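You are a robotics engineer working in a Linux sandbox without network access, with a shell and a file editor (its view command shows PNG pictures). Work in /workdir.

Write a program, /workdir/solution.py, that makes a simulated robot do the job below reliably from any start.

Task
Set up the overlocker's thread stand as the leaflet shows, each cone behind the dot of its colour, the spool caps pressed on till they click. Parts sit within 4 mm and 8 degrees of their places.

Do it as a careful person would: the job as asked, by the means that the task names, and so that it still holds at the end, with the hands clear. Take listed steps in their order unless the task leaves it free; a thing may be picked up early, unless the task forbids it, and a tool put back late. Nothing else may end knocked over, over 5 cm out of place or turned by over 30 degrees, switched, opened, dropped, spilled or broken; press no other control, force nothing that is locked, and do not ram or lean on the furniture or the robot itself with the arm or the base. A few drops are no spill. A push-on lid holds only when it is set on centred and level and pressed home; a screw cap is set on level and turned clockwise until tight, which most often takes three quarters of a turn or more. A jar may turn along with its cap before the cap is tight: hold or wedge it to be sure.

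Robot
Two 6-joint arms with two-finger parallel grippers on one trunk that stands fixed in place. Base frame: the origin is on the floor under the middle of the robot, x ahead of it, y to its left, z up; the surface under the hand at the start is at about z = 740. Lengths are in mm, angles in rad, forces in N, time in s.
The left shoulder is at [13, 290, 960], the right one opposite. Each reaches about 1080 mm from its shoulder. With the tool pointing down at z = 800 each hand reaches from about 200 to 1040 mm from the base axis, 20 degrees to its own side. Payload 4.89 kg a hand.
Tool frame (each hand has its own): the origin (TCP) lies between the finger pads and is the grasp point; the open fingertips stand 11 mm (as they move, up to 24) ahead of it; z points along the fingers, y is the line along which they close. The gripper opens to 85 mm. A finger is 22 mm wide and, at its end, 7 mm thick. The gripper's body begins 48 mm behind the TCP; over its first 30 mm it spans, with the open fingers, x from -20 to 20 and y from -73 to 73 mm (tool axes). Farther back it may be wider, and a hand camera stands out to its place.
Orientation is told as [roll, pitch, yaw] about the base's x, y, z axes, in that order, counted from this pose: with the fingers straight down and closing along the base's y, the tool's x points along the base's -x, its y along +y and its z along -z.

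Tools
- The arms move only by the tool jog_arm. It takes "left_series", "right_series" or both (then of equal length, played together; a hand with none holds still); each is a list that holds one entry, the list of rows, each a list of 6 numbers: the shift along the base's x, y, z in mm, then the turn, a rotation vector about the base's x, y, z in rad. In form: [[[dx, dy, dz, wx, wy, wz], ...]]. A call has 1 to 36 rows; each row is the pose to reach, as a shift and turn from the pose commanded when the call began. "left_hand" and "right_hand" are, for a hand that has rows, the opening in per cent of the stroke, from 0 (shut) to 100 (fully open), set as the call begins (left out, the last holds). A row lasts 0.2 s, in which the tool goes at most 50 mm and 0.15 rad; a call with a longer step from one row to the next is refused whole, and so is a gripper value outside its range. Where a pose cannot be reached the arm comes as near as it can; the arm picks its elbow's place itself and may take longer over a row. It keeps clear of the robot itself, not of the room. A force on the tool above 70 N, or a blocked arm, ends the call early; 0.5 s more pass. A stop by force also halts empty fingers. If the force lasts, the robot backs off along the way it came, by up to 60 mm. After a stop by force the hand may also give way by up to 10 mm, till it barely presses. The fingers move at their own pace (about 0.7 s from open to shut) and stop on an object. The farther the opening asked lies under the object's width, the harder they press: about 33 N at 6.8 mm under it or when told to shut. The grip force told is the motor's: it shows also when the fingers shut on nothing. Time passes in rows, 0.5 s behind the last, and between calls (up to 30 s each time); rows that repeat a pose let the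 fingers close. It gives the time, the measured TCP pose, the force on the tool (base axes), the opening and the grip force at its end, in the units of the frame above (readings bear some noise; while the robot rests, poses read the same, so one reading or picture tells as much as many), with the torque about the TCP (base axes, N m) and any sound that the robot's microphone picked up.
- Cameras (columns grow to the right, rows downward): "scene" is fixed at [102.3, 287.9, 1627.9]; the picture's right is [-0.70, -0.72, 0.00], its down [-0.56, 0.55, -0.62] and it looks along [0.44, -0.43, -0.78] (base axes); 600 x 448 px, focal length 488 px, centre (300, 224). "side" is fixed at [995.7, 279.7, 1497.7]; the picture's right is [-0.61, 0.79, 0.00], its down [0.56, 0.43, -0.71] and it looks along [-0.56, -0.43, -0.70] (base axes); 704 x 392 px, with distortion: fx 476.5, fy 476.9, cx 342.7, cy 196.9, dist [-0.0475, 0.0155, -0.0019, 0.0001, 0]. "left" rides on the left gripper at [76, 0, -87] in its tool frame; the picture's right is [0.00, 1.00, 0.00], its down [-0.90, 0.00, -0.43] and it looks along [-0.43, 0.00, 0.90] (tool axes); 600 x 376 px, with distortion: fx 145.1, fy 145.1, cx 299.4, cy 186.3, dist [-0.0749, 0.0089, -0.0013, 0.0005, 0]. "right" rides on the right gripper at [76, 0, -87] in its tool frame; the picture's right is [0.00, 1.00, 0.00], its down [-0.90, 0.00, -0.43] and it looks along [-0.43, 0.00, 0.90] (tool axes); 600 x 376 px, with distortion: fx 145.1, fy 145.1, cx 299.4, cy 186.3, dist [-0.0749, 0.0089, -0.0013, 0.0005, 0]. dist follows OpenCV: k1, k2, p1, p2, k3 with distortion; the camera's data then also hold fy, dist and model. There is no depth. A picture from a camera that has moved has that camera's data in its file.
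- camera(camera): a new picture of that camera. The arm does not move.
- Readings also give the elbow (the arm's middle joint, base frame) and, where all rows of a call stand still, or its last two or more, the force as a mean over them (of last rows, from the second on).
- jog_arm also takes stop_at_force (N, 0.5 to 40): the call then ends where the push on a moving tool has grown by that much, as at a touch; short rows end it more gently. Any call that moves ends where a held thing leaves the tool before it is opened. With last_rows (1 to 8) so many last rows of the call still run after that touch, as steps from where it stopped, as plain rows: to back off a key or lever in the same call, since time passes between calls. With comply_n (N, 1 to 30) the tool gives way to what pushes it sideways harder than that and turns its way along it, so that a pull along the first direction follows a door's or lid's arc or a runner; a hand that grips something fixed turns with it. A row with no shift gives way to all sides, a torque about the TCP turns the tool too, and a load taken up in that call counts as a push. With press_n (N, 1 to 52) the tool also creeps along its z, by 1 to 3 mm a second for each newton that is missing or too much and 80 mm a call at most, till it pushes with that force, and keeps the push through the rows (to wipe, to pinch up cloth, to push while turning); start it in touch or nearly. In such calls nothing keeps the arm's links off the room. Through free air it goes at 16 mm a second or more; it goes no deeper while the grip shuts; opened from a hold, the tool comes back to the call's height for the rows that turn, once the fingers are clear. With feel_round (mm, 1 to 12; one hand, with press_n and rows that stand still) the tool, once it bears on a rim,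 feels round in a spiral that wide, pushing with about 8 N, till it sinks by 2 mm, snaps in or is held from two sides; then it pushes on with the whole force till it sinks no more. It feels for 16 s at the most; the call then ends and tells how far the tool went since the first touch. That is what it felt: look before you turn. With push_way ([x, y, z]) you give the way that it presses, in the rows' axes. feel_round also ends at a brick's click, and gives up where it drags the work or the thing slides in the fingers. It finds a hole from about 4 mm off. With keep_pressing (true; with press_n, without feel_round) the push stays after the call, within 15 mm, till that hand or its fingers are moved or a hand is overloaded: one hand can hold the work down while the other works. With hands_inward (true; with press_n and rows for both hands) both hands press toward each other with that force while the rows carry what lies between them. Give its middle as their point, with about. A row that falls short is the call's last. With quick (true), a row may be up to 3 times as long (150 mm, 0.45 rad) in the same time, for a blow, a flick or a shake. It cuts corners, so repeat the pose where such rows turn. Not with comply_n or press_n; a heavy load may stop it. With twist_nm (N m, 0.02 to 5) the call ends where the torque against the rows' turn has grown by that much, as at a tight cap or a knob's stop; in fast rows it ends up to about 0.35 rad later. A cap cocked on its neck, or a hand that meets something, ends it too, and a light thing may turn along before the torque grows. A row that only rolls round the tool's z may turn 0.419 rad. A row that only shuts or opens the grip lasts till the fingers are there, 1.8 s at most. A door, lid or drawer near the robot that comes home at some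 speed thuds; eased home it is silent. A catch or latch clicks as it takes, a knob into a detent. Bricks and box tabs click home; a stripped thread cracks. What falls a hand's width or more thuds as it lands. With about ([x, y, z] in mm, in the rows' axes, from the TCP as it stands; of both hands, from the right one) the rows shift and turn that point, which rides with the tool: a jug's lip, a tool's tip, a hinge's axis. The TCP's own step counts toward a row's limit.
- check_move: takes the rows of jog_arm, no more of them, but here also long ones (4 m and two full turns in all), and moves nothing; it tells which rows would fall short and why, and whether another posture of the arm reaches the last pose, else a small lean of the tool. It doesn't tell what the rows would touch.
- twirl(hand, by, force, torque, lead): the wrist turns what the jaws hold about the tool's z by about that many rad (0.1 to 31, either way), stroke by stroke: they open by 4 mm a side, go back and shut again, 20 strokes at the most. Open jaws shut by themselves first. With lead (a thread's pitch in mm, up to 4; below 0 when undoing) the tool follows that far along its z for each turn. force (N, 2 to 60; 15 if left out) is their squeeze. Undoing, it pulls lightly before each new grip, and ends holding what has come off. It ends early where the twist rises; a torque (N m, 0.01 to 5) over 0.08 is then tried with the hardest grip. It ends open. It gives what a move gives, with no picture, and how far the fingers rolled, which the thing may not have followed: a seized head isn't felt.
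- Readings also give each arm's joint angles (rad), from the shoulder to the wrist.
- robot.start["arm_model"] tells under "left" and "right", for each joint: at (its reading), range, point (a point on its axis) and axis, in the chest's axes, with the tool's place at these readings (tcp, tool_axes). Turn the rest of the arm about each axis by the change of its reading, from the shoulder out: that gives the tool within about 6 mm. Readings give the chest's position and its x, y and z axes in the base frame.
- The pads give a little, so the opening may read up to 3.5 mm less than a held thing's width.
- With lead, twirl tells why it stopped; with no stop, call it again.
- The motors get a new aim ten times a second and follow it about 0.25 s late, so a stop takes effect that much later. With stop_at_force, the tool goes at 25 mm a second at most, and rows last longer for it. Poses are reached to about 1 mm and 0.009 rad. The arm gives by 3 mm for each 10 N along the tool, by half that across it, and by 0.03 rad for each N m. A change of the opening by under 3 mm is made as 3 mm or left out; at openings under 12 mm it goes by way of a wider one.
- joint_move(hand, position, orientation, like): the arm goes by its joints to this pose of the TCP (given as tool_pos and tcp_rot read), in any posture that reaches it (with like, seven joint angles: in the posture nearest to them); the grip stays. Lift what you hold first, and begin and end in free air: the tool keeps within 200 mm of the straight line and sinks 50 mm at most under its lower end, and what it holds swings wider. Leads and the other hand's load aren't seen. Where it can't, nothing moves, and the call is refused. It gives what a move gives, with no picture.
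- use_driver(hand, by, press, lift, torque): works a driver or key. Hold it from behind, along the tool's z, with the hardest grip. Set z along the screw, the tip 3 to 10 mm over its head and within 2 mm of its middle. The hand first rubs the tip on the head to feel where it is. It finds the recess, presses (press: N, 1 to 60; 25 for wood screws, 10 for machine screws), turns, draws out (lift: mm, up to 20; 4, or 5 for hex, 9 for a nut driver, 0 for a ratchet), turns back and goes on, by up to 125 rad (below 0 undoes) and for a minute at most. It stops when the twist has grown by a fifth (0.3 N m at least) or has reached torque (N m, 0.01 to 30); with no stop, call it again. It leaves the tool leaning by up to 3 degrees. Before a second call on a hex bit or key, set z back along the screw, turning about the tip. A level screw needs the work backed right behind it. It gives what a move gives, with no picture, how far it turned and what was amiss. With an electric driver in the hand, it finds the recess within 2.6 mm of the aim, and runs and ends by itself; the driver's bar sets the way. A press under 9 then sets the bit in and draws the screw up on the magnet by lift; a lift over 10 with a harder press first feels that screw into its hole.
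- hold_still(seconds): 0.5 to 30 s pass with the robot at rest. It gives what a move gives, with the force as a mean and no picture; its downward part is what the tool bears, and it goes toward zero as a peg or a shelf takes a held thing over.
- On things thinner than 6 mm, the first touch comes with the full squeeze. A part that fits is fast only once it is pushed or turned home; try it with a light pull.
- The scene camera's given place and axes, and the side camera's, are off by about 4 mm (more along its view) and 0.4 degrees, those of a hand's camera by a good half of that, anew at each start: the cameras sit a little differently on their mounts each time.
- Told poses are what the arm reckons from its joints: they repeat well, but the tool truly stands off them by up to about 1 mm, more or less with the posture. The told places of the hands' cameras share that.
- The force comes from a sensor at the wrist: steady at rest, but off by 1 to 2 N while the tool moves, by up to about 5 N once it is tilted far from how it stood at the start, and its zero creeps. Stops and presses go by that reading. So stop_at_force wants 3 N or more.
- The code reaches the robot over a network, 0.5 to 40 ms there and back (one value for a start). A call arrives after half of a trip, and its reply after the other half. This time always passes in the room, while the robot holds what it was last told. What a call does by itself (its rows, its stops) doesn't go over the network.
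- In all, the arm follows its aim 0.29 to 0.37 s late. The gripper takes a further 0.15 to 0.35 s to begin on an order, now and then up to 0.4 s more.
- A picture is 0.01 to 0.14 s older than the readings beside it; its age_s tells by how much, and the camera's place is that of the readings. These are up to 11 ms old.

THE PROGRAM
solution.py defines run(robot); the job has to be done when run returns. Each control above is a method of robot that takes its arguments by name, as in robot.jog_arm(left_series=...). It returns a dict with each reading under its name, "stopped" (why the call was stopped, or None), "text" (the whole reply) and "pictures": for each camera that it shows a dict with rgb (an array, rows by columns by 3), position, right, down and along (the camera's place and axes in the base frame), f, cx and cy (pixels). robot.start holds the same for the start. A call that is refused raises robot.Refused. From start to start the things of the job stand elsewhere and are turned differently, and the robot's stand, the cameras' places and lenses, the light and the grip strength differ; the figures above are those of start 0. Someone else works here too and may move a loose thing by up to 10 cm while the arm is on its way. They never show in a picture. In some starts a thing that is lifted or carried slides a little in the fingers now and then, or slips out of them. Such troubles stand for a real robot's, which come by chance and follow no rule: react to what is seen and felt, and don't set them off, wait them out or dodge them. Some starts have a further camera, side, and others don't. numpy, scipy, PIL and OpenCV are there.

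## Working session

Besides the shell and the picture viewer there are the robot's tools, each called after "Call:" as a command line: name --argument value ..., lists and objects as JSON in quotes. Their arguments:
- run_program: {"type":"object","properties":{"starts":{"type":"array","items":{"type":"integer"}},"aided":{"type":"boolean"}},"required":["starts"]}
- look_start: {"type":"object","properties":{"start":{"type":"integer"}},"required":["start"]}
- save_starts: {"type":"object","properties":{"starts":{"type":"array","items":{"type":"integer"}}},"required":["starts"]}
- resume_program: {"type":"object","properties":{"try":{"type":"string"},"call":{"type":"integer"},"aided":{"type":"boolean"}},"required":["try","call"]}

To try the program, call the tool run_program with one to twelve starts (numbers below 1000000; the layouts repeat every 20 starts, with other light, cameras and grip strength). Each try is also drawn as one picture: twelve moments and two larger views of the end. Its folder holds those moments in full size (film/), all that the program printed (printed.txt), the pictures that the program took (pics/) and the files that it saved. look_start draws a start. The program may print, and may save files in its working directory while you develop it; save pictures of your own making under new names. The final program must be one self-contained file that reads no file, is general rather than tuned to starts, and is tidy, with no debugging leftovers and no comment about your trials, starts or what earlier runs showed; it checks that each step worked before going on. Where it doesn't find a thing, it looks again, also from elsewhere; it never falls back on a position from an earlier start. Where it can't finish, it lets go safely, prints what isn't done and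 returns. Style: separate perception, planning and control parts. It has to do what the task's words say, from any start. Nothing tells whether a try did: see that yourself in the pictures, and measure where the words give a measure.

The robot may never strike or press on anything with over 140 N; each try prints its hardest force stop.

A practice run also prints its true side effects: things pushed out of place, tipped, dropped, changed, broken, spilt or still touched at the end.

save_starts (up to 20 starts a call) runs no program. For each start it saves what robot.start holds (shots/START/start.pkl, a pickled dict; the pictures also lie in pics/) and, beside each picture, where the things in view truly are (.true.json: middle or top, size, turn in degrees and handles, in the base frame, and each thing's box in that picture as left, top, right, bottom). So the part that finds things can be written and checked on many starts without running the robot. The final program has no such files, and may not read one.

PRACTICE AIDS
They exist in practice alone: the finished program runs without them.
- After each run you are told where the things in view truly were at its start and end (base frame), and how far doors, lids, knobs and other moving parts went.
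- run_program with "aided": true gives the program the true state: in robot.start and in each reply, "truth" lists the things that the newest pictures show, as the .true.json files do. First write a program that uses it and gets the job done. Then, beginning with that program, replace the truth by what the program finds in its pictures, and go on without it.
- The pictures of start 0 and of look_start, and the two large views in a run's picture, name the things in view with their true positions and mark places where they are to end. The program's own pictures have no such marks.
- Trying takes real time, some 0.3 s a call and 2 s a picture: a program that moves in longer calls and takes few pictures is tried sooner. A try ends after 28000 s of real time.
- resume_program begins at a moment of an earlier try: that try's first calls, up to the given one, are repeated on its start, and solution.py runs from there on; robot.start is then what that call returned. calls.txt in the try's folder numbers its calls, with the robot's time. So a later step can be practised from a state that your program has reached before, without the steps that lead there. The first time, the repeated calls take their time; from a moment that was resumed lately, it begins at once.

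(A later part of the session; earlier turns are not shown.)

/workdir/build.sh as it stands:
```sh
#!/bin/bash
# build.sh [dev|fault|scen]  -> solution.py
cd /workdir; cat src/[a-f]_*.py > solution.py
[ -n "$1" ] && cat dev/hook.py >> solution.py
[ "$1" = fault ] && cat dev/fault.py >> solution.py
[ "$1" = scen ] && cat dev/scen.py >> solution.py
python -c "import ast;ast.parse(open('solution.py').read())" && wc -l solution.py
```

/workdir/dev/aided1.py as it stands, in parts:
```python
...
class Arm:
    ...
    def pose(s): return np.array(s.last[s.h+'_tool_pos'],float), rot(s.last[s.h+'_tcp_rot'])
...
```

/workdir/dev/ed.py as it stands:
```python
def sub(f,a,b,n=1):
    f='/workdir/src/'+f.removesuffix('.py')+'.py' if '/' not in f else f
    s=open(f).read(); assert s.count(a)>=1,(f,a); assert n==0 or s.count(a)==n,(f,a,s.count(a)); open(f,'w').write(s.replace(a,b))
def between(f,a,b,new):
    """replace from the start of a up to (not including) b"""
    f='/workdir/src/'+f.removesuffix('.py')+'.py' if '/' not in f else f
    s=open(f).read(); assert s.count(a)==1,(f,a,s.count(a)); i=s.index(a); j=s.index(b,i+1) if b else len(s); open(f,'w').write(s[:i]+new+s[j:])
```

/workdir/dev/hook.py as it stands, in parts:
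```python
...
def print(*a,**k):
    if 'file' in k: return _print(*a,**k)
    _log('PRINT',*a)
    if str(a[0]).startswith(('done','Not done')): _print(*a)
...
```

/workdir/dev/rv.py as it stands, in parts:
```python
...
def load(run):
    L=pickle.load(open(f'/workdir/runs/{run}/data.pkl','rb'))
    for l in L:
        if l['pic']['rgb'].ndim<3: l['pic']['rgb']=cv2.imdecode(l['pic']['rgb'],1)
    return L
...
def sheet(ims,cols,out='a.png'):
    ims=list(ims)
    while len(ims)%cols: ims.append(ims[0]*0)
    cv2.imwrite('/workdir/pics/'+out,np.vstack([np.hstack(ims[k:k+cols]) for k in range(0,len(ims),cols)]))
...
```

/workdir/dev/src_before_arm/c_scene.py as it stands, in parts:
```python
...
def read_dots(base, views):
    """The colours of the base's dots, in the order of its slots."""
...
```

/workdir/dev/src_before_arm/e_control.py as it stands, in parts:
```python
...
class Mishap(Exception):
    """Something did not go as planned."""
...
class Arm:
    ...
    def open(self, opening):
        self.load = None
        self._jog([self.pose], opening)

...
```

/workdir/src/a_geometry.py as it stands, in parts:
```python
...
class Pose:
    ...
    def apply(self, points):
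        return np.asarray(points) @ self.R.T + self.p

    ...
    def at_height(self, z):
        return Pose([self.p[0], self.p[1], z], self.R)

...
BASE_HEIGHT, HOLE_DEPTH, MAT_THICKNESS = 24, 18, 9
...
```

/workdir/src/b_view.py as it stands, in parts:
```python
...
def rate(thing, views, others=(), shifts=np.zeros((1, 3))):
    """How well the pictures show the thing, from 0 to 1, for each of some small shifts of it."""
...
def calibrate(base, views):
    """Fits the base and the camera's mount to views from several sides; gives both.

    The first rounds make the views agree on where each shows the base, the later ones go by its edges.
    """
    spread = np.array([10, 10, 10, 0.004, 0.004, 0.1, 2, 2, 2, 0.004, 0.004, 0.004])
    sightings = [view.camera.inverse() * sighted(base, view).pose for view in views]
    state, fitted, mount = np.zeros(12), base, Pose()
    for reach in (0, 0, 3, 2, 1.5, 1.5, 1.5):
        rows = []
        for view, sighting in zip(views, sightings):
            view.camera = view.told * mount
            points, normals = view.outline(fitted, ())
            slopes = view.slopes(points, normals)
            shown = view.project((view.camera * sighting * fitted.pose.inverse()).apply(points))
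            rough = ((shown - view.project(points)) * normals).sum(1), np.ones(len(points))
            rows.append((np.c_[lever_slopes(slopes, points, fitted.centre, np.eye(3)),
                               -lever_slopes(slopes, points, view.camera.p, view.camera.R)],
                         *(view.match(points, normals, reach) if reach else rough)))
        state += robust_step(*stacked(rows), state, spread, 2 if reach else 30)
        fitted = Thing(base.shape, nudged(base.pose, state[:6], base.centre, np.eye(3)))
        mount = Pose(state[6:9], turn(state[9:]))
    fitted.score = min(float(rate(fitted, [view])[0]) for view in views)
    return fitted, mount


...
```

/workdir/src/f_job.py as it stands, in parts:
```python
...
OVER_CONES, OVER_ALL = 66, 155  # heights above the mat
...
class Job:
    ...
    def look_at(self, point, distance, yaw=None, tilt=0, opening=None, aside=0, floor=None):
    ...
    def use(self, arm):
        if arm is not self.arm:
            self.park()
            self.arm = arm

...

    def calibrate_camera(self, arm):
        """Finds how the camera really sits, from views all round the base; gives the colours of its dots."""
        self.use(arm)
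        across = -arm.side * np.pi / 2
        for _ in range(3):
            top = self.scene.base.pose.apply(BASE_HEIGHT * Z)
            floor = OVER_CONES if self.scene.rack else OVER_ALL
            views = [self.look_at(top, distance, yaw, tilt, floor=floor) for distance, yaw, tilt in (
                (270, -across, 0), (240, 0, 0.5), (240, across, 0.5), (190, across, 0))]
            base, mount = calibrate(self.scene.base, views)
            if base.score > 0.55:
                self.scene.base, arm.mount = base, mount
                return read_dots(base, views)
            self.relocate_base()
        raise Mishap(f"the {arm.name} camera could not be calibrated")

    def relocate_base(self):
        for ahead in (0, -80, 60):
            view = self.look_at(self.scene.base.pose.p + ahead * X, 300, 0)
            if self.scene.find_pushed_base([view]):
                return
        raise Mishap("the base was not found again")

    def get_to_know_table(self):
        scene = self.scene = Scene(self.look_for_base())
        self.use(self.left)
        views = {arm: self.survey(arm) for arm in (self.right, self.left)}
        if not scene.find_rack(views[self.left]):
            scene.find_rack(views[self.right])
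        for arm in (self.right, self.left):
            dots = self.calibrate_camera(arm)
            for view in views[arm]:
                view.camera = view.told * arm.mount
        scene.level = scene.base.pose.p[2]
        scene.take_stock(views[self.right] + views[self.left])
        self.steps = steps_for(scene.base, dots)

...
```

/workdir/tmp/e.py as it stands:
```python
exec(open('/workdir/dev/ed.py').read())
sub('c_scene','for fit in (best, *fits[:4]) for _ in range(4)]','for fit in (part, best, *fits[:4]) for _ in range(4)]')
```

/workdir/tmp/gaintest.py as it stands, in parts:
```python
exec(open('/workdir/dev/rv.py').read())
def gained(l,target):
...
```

```bash
cd /workdir; ./build.sh dev; cat dev/rv.py; cat dev/fault.py; time python tmp/gaintest.py "(0,)" 050_start619; grep -v "jog\|pic" runs/050_start619/log.txt | cut -c1-260 | head -30
```

```text
2409 solution.py
"""helpers to replay dev-hook data: L=load(run); v=view(L[i]); T=things(L[i])"""
import pickle,glob,os,time,sys
for f in sorted(glob.glob('/workdir/src/[a-f]_*.py')): exec(compile(open(f).read(),f,'exec'))
np.set_printoptions(precision=1,suppress=True,linewidth=220)
SH={s.name:s for s in [BASE,RACK,SPINDLE,HOLDER,CAP,MAST,GUIDE,*CONES.values()]}
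def load(run):
    L=pickle.load(open(f'/workdir/runs/{run}/data.pkl','rb'))
    for l in L:
        if l['pic']['rgb'].ndim<3: l['pic']['rgb']=cv2.imdecode(l['pic']['rgb'],1)
    return L
def view(l,mount=None):
    v=View(l['pic'],Pose(*l['pose']),l['gap'],mount or Pose(*l['mount'])); v.rgb=l['pic']['rgb']; return v
def things(l): return [Thing(SH[n],Pose(p,R)) for n,p,R in l['things']]
def truth(l,name): return [t for t in l['truth'] or [] if t['name']==name]
def draw(v,things,crop=(0,0,600,376),z=1,label=''):
    x0,y0,x1,y1=crop
    im=cv2.resize((255*(v.rgb[y0:y1,x0:x1,::-1]/255)**.7).astype(np.uint8),None,fx=z,fy=z,interpolation=cv2.INTER_CUBIC)
    f=lambda uv: ((uv-[x0,y0]+.5)*z-.5)
    for t in things:
        P,N=v.outline(t,[o for o in things if o is not t])
        for q in f(v.project(P)):
            if np.abs(q).max()<5000: cv2.circle(im,(int(round(q[0])),int(round(q[1]))),1 if z>1.5 else 0,(0,255,0),-1)
    cv2.putText(im,str(label),(3,14),0,0.5,(255,0,255),1)
    return im
def sheet(ims,cols,out='a.png'):
    ims=list(ims)
    while len(ims)%cols: ims.append(ims[0]*0)
    cv2.imwrite('/workdir/pics/'+out,np.vstack([np.hstack(ims[k:k+cols]) for k in range(0,len(ims),cols)]))
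def show(run,idx,crop=(150,40,450,280),z=2,cols=3,over=True):
    L=load(run) if isinstance(run,str) else run
    sheet([draw(view(L[i]),things(L[i]) if over else [],crop,z,i) for i in idx],cols)
def fmt(x):
    if x is None: return 'None'
    return '%s@%s ax%s s%.2f'%(x.shape.name,x.centre,np.round(x.pose.axis*100).astype(int),x.score)
def ortho(v,x0,x1,y0,y1,z,res=1.0):
    xs=np.arange(x0,x1,res); ys=np.arange(y0,y1,res)
    P=np.stack(np.meshgrid(xs,ys,[z],indexing='ij'),-1)[:,:,0]
    im=sample(np.ascontiguousarray(v.rgb[:,:,::-1]),v.project(P)); im=(255*(im/255.)**.7).astype(np.uint8)
    for x in range(int(np.ceil(x0/100))*100,int(x1),100): im[int((x-x0)/res),::5]=(255,0,255); cv2.putText(im,str(x),(0,int((x-x0)/res)),0,.35,(0,0,255))
    for y in range(int(np.ceil(y0/100))*100,int(y1),100): im[::5,int((y-y0)/res)]=(255,0,255); cv2.putText(im,str(y),(int((y-y0)/res),10),0,.35,(0,0,255))
    return im
def pics(run,t0,t1): return [int(l.split()[2]) for l in open(f'/workdir/runs/{run}/log.txt') if ' pic ' in l and t0<=float(l.split()[0])<=t1]
def scene_of(run,l,but=None):
    T=things(l); sc=Scene(T[0]); k=[t.shape for t in T].index(RACK)
    sc.fitted=[(t.shape,T[0].pose.inverse()*t.pose) for t in T[1:k]]; sc.rack=T[k]; sc.loose=T[k+1:]
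    m=[x for x in open(f'/workdir/runs/{run}/log.txt') if 'stock mat@' in x]
    m=m[-1].split('[')[1].split(']')[0].split() if m else sc.rack.pose.p[:2]+[-100,-275]
    sc.mat=Thing(MAT,Pose((float(m[0]),float(m[1]),sc.level-9))); sc.leaflet_x=sc.mat.pose.p[0]+180
    return sc
TN={'base':'thread stand base','mast':'square mast'}
def err(x,l):
    n=x.shape.name; n=TN.get(n,'overlocker cone' if n.endswith(' cone') else n)
    T=[t for ll in l for t in truth(ll,n)]
    if not T: return ''
    c=x.pose.apply([-19,0,10]) if x.shape is GUIDE else x.centre
    t=min(T,key=lambda t:np.linalg.norm(c-t['centre'])); return ' err%s t%s'%(c-t['centre'],t['tilt'])


# ---- fault injection: open the gripper during some carries ----
import random
_F=dict(rng=None,seen=set())
FAULT=dict(spindle=0.2,holder=0.25,cone=0.35,cap=0.2,mast=0.4,guide=0.8)
def _fault(s,k):
    job=_S['job']; arm=job.arm
    if _F['rng'] is None: _F['rng']=random.Random(str(s.start['left_tool_pos'])+str(np.asarray(s.start['pictures']['left']['rgb']).sum()))
    rng=_F['rng']
    if not (arm and arm.load) or 'stop_at_force' in k: return k
    rows=k[arm.name+'_series'][0]; key=len(job.scene.fitted),arm.load.shape.name
    if len(rows)<12 or key in _F['seen']: return k
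    _F['seen'].add(key)
    if rng.random()>FAULT[arm.load.shape.name.split()[-1]]: return k
    n=rng.randrange(1,len(rows)); rep=s.r.jog_arm(**{arm.name+'_series':[rows[:n]]})
    if rep['stopped']: return {arm.name+'_series':[[[0]*6]]}
    d=np.array(rows[n])-rows[n-1]; d[3:]=0
    s.r.jog_arm(**{arm.name+'_series':[[list(map(float,d*i*0.6)) for i in (1,2,3)]],arm.name+'_hand':(arm.width+14)/0.85})
    print('FAULT',arm.load.shape.name,'row',n,'of',len(rows),rep[arm.name+'_tool_pos'])
    arm.width=200
    return {arm.name+'_series':[[[0]*6]]}
050_start619 0 first [0.72, None] | cal [22 56 51 62] e[-0.8 -0.1  1.8] m[ 1.4 -0.9 -1.9] brgy 
      0.47 mat 0.42 [740.6 -37.1 741.8] {'mast': [36], 'spindle': [33, 39, 40, 39], 'cone': [53, 61, 55, 55], 'holder': [48], 'cap': [57, 55, 52, 49]}
11.4 look_for_base [] -> base@[791.8 -41.2 772. ] ax[  0   0 100] s0.72 (err [-3.2 -1.2 11. ] tilt 0) cpu5.0
68.2 calibrate [base@[791.8 -41.2 772. ] ax[  0   0 100] s0.72 (err [-3.2 -1.2 11. ] tilt 0), [View, View, View, View]] -> [base@[794.2 -40.1 763. ] ax[  0   0 100] s0.20 (err [-0.8 -0.1  2. ] tilt 0), P[ 1.5 -1.  -1.8] z[  0   0 100] y[  0 100   0]] cpu1.0
74.0 find_pushed  -> None cpu1.0
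77.3 find_pushed  -> None cpu0.9
80.8 find_pushed  -> None cpu1.0
80.8   ! relocate_base the base was not found again
80.8 PRINT Not done: the whole stand, because the base was not found again
real	0m29.508s
user	0m29.387s
sys	0m0.306s
```

```bash
cd /workdir; cat > tmp/v619.py <<'E'
exec(open('/workdir/dev/rv.py').read())
L=load('050_start619'); print(len(L),[l['h'] for l in L])
ims=[]
for i in (2,3,4,5,8,9,10,11,12):
    if i<len(L): ims.append(cv2.putText(L[i]['pic']['rgb'][:,:,::-1].copy(),str(i),(5,20),0,.6,(255,0,255),2))
sheet(ims,3)
E
python tmp/v619.py
```

```text
17 ['left', 'right', 'left', 'right', 'right', 'right', 'right', 'left', 'left', 'left', 'right', 'right', 'right', 'right', 'right', 'right', 'right']
```

View /workdir/pics/a.png

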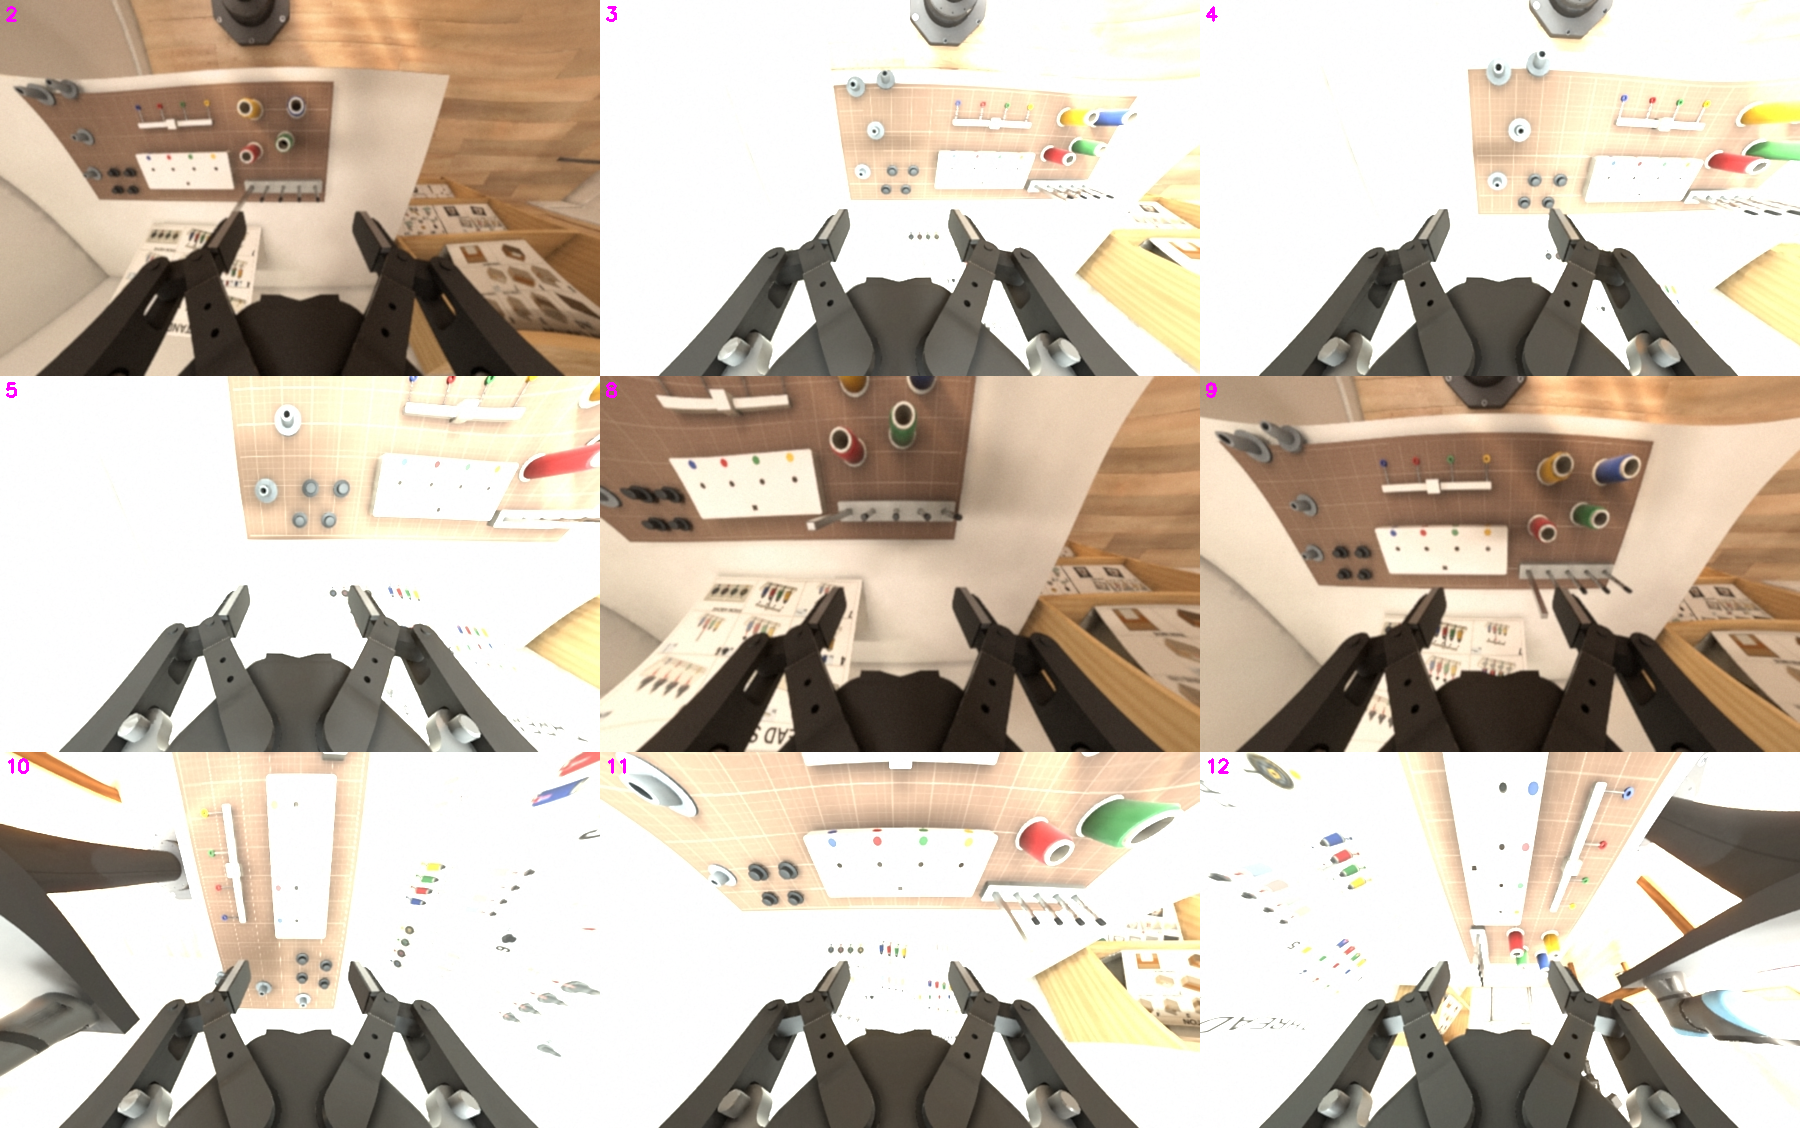

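```bash
cd /workdir; cat dev/ed.py; python - <<'E'
exec(open('dev/ed.py').read())
between('f_job','    def calibrate_camera(self, arm):','    def relocate_base(self):','''    def calibrate_camera(self, arm):
        """Finds how the camera really sits, from views all round the base; gives the base and its dots."""
        self.use(arm)
        across = -arm.side * np.pi / 2
        for last_round in (False, False, True):
            top = self.scene.base.pose.apply(BASE_HEIGHT * Z)
            floor = OVER_CONES if self.scene.rack else OVER_ALL
            views = [self.look_at(top, distance, yaw, tilt, floor=floor) for distance, yaw, tilt in (
                (270, -across, 0), (240, 0, 0.5), (240, across, 0.5), (190, across, 0))]
            base, mount = calibrate(self.scene.base, views)
            # One poor view means that the base was pushed meanwhile or, if it stays so, glare.
            if min(rate(base, [view])[0] for view in views) > 0.55 or (last_round and base.plausible):
                self.scene.base, arm.mount = base, mount
                return base, read_dots(base, views)
            with contextlib.suppress(Mishap):
                self.relocate_base()
        raise Mishap(f"the {arm.name} camera could not be calibrated")

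''')
sub('f_job','''        for arm in (self.right, self.left):
            dots = self.calibrate_camera(arm)
            for view in views[arm]:
                view.camera = view.told * arm.mount
        scene.level = scene.base.pose.p[2]
''','''        base, dots = max(map(self.calibrate_camera, views), key=lambda reading: reading[0].score)
        scene.level = base.pose.p[2]
        scene.base.pose = scene.base.pose.at_height(scene.level)
        for arm in views:
            for view in views[arm]:
                view.camera = view.told * arm.mount
''',1)
sub('b_view','''    fitted.score = min(float(rate(fitted, [view])[0]) for view in views)
''','''    fitted.score = float(rate(fitted, views)[0])
''',1)
E
sed -n '/def calibrate_camera/,/def open_seats/p' src/f_job.py; cat src/e_control.py
```

```text
def sub(f,a,b,n=1):
    f='/workdir/src/'+f.removesuffix('.py')+'.py' if '/' not in f else f
    s=open(f).read(); assert s.count(a)>=1,(f,a); assert n==0 or s.count(a)==n,(f,a,s.count(a)); open(f,'w').write(s.replace(a,b))
def between(f,a,b,new):
    """replace from the start of a up to (not including) b"""
    f='/workdir/src/'+f.removesuffix('.py')+'.py' if '/' not in f else f
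    s=open(f).read(); assert s.count(a)==1,(f,a,s.count(a)); i=s.index(a); j=s.index(b,i+1) if b else len(s); open(f,'w').write(s[:i]+new+s[j:])
    def calibrate_camera(self, arm):
        """Finds how the camera really sits, from views all round the base; gives the base and its dots."""
        self.use(arm)
        across = -arm.side * np.pi / 2
        for last_round in (False, False, True):
            top = self.scene.base.pose.apply(BASE_HEIGHT * Z)
            floor = OVER_CONES if self.scene.rack else OVER_ALL
            views = [self.look_at(top, distance, yaw, tilt, floor=floor) for distance, yaw, tilt in (
                (270, -across, 0), (240, 0, 0.5), (240, across, 0.5), (190, across, 0))]
            base, mount = calibrate(self.scene.base, views)
            # One poor view means that the base was pushed meanwhile or, if it stays so, glare.
            if min(rate(base, [view])[0] for view in views) > 0.55 or (last_round and base.plausible):
                self.scene.base, arm.mount = base, mount
                return base, read_dots(base, views)
            with contextlib.suppress(Mishap):
                self.relocate_base()
        raise Mishap(f"the {arm.name} camera could not be calibrated")

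    def relocate_base(self):
        for ahead in (0, -80, 60):
            view = self.look_at(self.scene.base.pose.p + ahead * X, 300, 0)
            if self.scene.find_pushed_base([view]):
                return
        raise Mishap("the base was not found again")

    def get_to_know_table(self):
        scene = self.scene = Scene(self.look_for_base())
        self.use(self.left)
        views = {arm: self.survey(arm) for arm in (self.right, self.left)}
        if not scene.find_rack(views[self.left]):
            scene.find_rack(views[self.right])
        base, dots = max(map(self.calibrate_camera, views), key=lambda reading: reading[0].score)
        scene.level = base.pose.p[2]
        scene.base.pose = scene.base.pose.at_height(scene.level)
        for arm in views:
            for view in views[arm]:
                view.camera = view.told * arm.mount
        scene.take_stock(views[self.right] + views[self.left])
        self.steps = steps_for(scene.base, dots)

    def open_seats(self, shape):


# ======================================================================================
# Control
# ======================================================================================

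MOST_ROWS = 36      # in one call


class Mishap(Exception):
    """Something did not go as planned."""


class OutOfReach(Mishap):
    """The arm cannot get there."""


class DeadEnd(Mishap):
    """No picture shows the part, or there is no way to take hold of it or to fit it."""


class Dropped(Mishap):
    """The part has left the fingers."""

    def __init__(self, shape):
        super().__init__(f"the {shape.name} slipped out of the fingers")
        self.shape = shape


class Arm:
    """One arm with its gripper and camera."""

    def __init__(self, robot, name):
        self.robot, self.name = robot, name
        self.side = 1 if name == "left" else -1
        root = np.add(robot.start["arm_model"][name]["point"][0], robot.start["chest position"])
        self.workspace = Workspace(root, self.side)
        self.mount = Pose()
        self.load = None    # the held part, with its pose in the tool frame
        self.width = 0      # of the held part
        self.snapped = False
        self._note(robot.start)

    def _note(self, reply):
        self.snapped |= "snap" in reply.get("text", "")
        if self.name + "_tool_pos" in reply:
            rotation = Rotation.from_euler("xyz", reply[self.name + "_tcp_rot"]).as_matrix()
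            self.pose = Pose(reply[self.name + "_tool_pos"], rotation @ DOWN)
            self.gap = float(reply[self.name + "_finger_gap"])
        if self.load and (self.gap < self.width - 4 or "left the tool" in (reply.get("stopped") or "")):
            shape, self.load = self.load.shape, None
            raise Dropped(shape)

    def _series(self, poses):
        rows = [[*map(float, pose.p - self.pose.p), *map(float, self.pose.turn_to(pose))] for pose in poses]
        return {self.name + "_series": [rows]}

    def _jog(self, poses, opening=None, **options):
        if opening is not None:
            options[self.name + "_hand"] = float(np.clip(opening / 0.85, 0, 100))
        try:
            reply = self.robot.jog_arm(**self._series(poses), **options)
        except self.robot.Refused as refusal:
            raise Mishap(f"a move was refused: {refusal}") from refusal
        self._note(reply)
        return reply["stopped"]

    def held(self):
        """The held part as it stands in the room."""
        return self.load and Thing(self.load.shape, self.pose * self.load.pose)

    def body(self, opening=None):
        """Points on the hand and on its load, in the tool frame."""
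        skins = [hand_skin(round(gap)) for gap in (self.gap, opening) if gap is not None]
        return np.concatenate(skins + ([self.load.bulk()] if self.load else []))

    def look(self):
        reply = self.robot.camera(camera=self.name)
        self._note(reply)
        return View(reply["pictures"][self.name], self.pose, self.gap, self.mount)

    def reaches(self, pose, rise=0):
        """Whether the arm gets to the pose, to that much above it and a little to either side."""
        aside = 6 * unit((pose.p - self.workspace.root) * [1, 1, 0])
        above = pose.shifted(rise * Z)
        poses = self.workspace.between(self.pose, above, 300, 0.8)[1:]
        first = len(poses)
        poses += [above.shifted(aside), above.shifted(-aside), pose.shifted(-aside), pose.shifted(aside)]
        try:
            text = self.robot.check_move(**self._series(poses))["text"]
        except self.robot.Refused:
            return False
        short_rows = re.findall(r"\d+", text.split("(")[0])
        return all(int(row) < first for row in short_rows) and "no clear" not in text

    def _rows(self, path, step):
        """The path from where the arm is, cut into steps that it can make."""
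        rows = []
        for start, end in zip([self.pose, *path], path):
            count = max(np.linalg.norm(end.p - start.p) / step, np.linalg.norm(start.turn_to(end)) / 0.14)
            rows += [start.toward(end, share) for share in np.linspace(0, 1, int(count) + 2)[1:]]
        return rows

    def move(self, path, opening=None, step=30):
        """Goes through the poses in free air."""
        end, rest = path[-1], [*path, path[-1]]
        for _ in range(8):
            rows = self._rows(rest, step)
            stopped, rest = self._jog(rows[:MOST_ROWS], opening), rows[MOST_ROWS:]
            if stopped:
                raise Mishap(f"the {self.name} arm was stopped: {stopped}")
            if not rest:
                break
        if np.linalg.norm(self.pose.p - end.p) > 4:
            self._jog([self.pose.toward(end, share) for share in (0.3, 0.6, 1, 1)])
        if np.linalg.norm(self.pose.p - end.p) > 8:
            raise Mishap(f"the {self.name} arm fell short")

    def rise(self, height, step=30):
        self.move([self.pose.shifted(height * Z)], step=step)

    def aim(self, pose, point=np.zeros(3), tolerance=0.5):
        """Brings a point of the tool frame exactly to where it is in that pose.

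        The joints ignore very short moves, so each correction takes a run-up.
        """
        run_up = 8 * turn(self.workspace.bearing(pose) * Z) @ [0.6, 0.8, 0.4]
        for _ in range(3):
            miss = pose.apply(point) - self.pose.apply(point)
            if np.linalg.norm(miss[:2]) < tolerance and abs(miss[2]) < 3:
                return
            self.move([pose.shifted(run_up), pose.shifted(run_up), pose])

    def feel(self, shift, force, step=5.0):
        """Goes straight by the shift till the push has grown by the force; tells whether it did."""
        shares = np.linspace(0, 1, min(MOST_ROWS, int(np.linalg.norm(shift) / step) + 1) + 1)[1:]
        poses = [self.pose.shifted(share * shift) for share in shares]
        return self._jog(poses, stop_at_force=force) is not None

    def lower(self, distance, force, step=5.0):
        return self.feel(-distance * Z, force, step)

    def open(self, opening):
        self.load = None
        self._jog([self.pose], opening)

    def shut(self):
        self._jog([self.pose], 0)
        return self.gap
```

```bash
cd /workdir; ./build.sh dev
```

```text
2412 solution.py
```

Call:
run_program --starts '[619,2038,2023]' --aided true

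```text
start 619: the program ran to its end; ended at 962 s after 585 calls; force stops 0; side effects: none; picture: runs/051_start619/film.png
truly, at the start (base frame, mm): thread stand base middle [795.0, -40.0, 761.0], turned -90.0 degrees; spindle middle [845.0, 325.0, 797.0], turned -90.0 degrees; cone holder middle [804.0, -386.0, 762.0], turned -74.0 degrees; overlocker cone middle [645.0, 170.0, 782.0], turned -90.0 degrees; spindle middle [845.0, 280.0, 797.0], turned -90.0 degrees; cone holder middle [591.0, -383.0, 762.0], turned -167.0 degrees; overlocker cone middle [719.0, 245.0, 782.0], turned -22.0 degrees; spindle middle [845.0, 235.0, 797.0], turned -90.0 degrees; cone holder middle [574.0, -312.0, 759.0], turned -44.0 degrees; overlocker cone middle [745.0, 160.0, 782.0], turned -90.0 degrees; spindle middle [845.0, 190.0, 797.0], turned -90.0 degrees; cone holder middle [692.0, -341.0, 762.0], turned -164.0 degrees; overlocker cone middle [642.0, 274.0, 782.0], turned 173.0 degrees; square mast middle [845.0, 145.0, 824.0], turned -90.0 degrees; thread guide middle [651.0, -40.0, 759.0], turned -90.0 degrees; spool cap middle [800.0, -240.0, 760.0], turned -90.0 degrees
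truly, at the end (base frame, mm): thread stand base middle [795.0, -40.0, 761.0], turned -90.0 degrees; spindle middle [787.0, -136.0, 803.0], turned -165.0 degrees; cone holder middle [787.0, 57.0, 786.0], turned -43.0 degrees; overlocker cone middle [788.0, 57.0, 810.0], turned -90.0 degrees; spindle middle [787.0, -72.0, 803.0], turned -90.0 degrees; cone holder middle [787.0, -136.0, 786.0], turned -150.0 degrees; overlocker cone middle [787.0, -7.0, 810.0], turned -22.0 degrees; spindle middle [787.0, -8.0, 803.0], turned -89.0 degrees; overlocker cone middle [788.0, -71.0, 810.0], turned -135.0 degrees; spindle middle [787.0, 56.0, 803.0], turned -89.0 degrees; overlocker cone middle [787.0, -136.0, 810.0], turned 82.0 degrees; square mast middle [831.0, -40.0, 830.0], turned -90.0 degrees; thread guide middle [812.0, -40.0, 899.0], turned -90.0 degrees; spool cap middle [787.0, -136.0, 848.0], turned -60.0 degrees; spool cap middle [787.0, -8.0, 848.0], turned -90.0 degrees; spool cap middle [787.0, -72.0, 848.0], turned -75.0 degrees
done 18/18 clock 962 cpu 101 calls 585 pics 151 taps {'cone holder': 4}

start 2038: the program ran to its end; ended at 653 s after 391 calls; force stops 0; side effects: none; picture: runs/051_start2038/film.png
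truly, at the start (base frame, mm): thread stand base middle [545.0, -90.0, 761.0], turned -90.0 degrees; spindle middle [595.0, 275.0, 797.0], turned -90.0 degrees; cone holder middle [466.0, -296.0, 762.0], turned 138.0 degrees; overlocker cone middle [409.0, 137.0, 782.0], turned -125.0 degrees; spindle middle [595.0, 230.0, 797.0], turned -90.0 degrees; cone holder middle [471.0, -437.0, 762.0], turned -44.0 degrees; overlocker cone middle [485.0, 200.0, 782.0], turned -90.0 degrees; spindle middle [595.0, 185.0, 797.0], turned -90.0 degrees; cone holder middle [567.0, -442.0, 762.0], turned -74.0 degrees; overlocker cone middle [495.0, 110.0, 782.0], turned -90.0 degrees; spindle middle [595.0, 140.0, 797.0], turned -90.0 degrees; cone holder middle [357.0, -375.0, 762.0], turned 10.0 degrees; overlocker cone middle [406.0, 214.0, 782.0], turned -90.0 degrees; square mast middle [595.0, 95.0, 824.0], turned -90.0 degrees; thread guide middle [443.0, -116.0, 759.0], turned 87.0 degrees; spool cap middle [550.0, -290.0, 760.0], turned -90.0 degrees
truly, at the end (base frame, mm): thread stand base middle [545.0, -90.0, 761.0], turned -90.0 degrees; spindle middle [537.0, -186.0, 803.0], turned -90.0 degrees; cone holder middle [537.0, -186.0, 786.0], turned 139.0 degrees; overlocker cone middle [537.0, 7.0, 810.0], turned -125.0 degrees; spindle middle [537.0, -122.0, 803.0], turned -89.0 degrees; cone holder middle [537.0, 6.0, 786.0], turned -29.0 degrees; overlocker cone middle [537.0, -57.0, 810.0], turned -84.0 degrees; spindle middle [537.0, -58.0, 803.0], turned -90.0 degrees; cone holder middle [537.0, -58.0, 786.0], turned -55.0 degrees; overlocker cone middle [537.0, -122.0, 810.0], turned -90.0 degrees; spindle middle [537.0, 6.0, 803.0], turned -90.0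 degrees; cone holder middle [537.0, -122.0, 786.0], turned 26.0 degrees; overlocker cone middle [537.0, -186.0, 810.0], turned -90.0 degrees; square mast middle [581.0, -90.0, 830.0], turned -90.0 degrees; thread guide middle [562.0, -89.0, 899.0], turned -91.0 degrees; spool cap middle [537.0, -186.0, 848.0], turned -75.0 degrees
done 18/18 clock 653 cpu 49 calls 391 pics 102 taps {}

start 2023: the program ran to its end; ended at 2877 s after 1413 calls; force stops 0; side effects: none; picture: runs/051_start2023/film.png
truly, at the start (base frame, mm): thread stand base middle [495.0, -40.0, 761.0], turned -90.0 degrees; spindle middle [545.0, 325.0, 797.0], turned -90.0 degrees; cone holder middle [290.0, -307.0, 762.0], turned -179.0 degrees; overlocker cone middle [345.0, 170.0, 782.0], turned -90.0 degrees; spindle middle [545.0, 280.0, 797.0], turned -90.0 degrees; cone holder middle [549.0, -389.0, 762.0], turned -147.0 degrees; overlocker cone middle [470.0, 249.0, 782.0], turned -5.0 degrees; spindle middle [545.0, 235.0, 797.0], turned -90.0 degrees; cone holder middle [368.0, -247.0, 762.0], turned -12.0 degrees; overlocker cone middle [445.0, 160.0, 782.0], turned -90.0 degrees; spindle middle [545.0, 190.0, 797.0], turned -90.0 degrees; cone holder middle [396.0, -399.0, 762.0], turned -123.0 degrees; overlocker cone middle [330.0, 243.0, 782.0], turned 18.0 degrees; square mast middle [545.0, 145.0, 824.0], turned -90.0 degrees; thread guide middle [364.0, 19.0, 759.0], turned -90.0 degrees; spool cap middle [500.0, -240.0, 760.0], turned -90.0 degrees
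truly, at the end (base frame, mm): thread stand base middle [497.0, -38.0, 761.0], turned -90.0 degrees; spindle middle [489.0, -134.0, 803.0], turned -76.0 degrees; cone holder middle [489.0, -70.0, 786.0], turned -160.0 degrees; overlocker cone middle [489.0, 58.0, 810.0], turned -90.0 degrees; spindle middle [489.0, -70.0, 803.0], turned -11.0 degrees; cone holder middle [512.0, 13.0, 786.0], turned -141.0 degrees; overlocker cone middle [511.0, 12.0, 810.0], turned -20.0 degrees; spindle middle [448.0, -39.0, 778.0], turned 172.0 degrees; cone holder middle [489.0, -134.0, 786.0], turned -13.0 degrees; overlocker cone middle [489.0, -70.0, 810.0], turned -90.0 degrees; spindle middle [489.0, 58.0, 803.0], turned -90.0 degrees; cone holder middle [489.0, 58.0, 786.0], turned -104.0 degrees; overlocker cone middle [489.0, -134.0, 810.0], turned 17.0 degrees; square mast middle [533.0, -38.0, 830.0], turned -90.0 degrees; thread guide middle [514.0, -38.0, 899.0], turned -90.0 degrees; spool cap middle [489.0, -134.0, 848.0], turned -75.0 degrees
Not done: spool cap at +32 mm along the base
done 17/18 clock 2877 cpu 86 calls 1413 pics 168 taps {'spool cap': 150}
```

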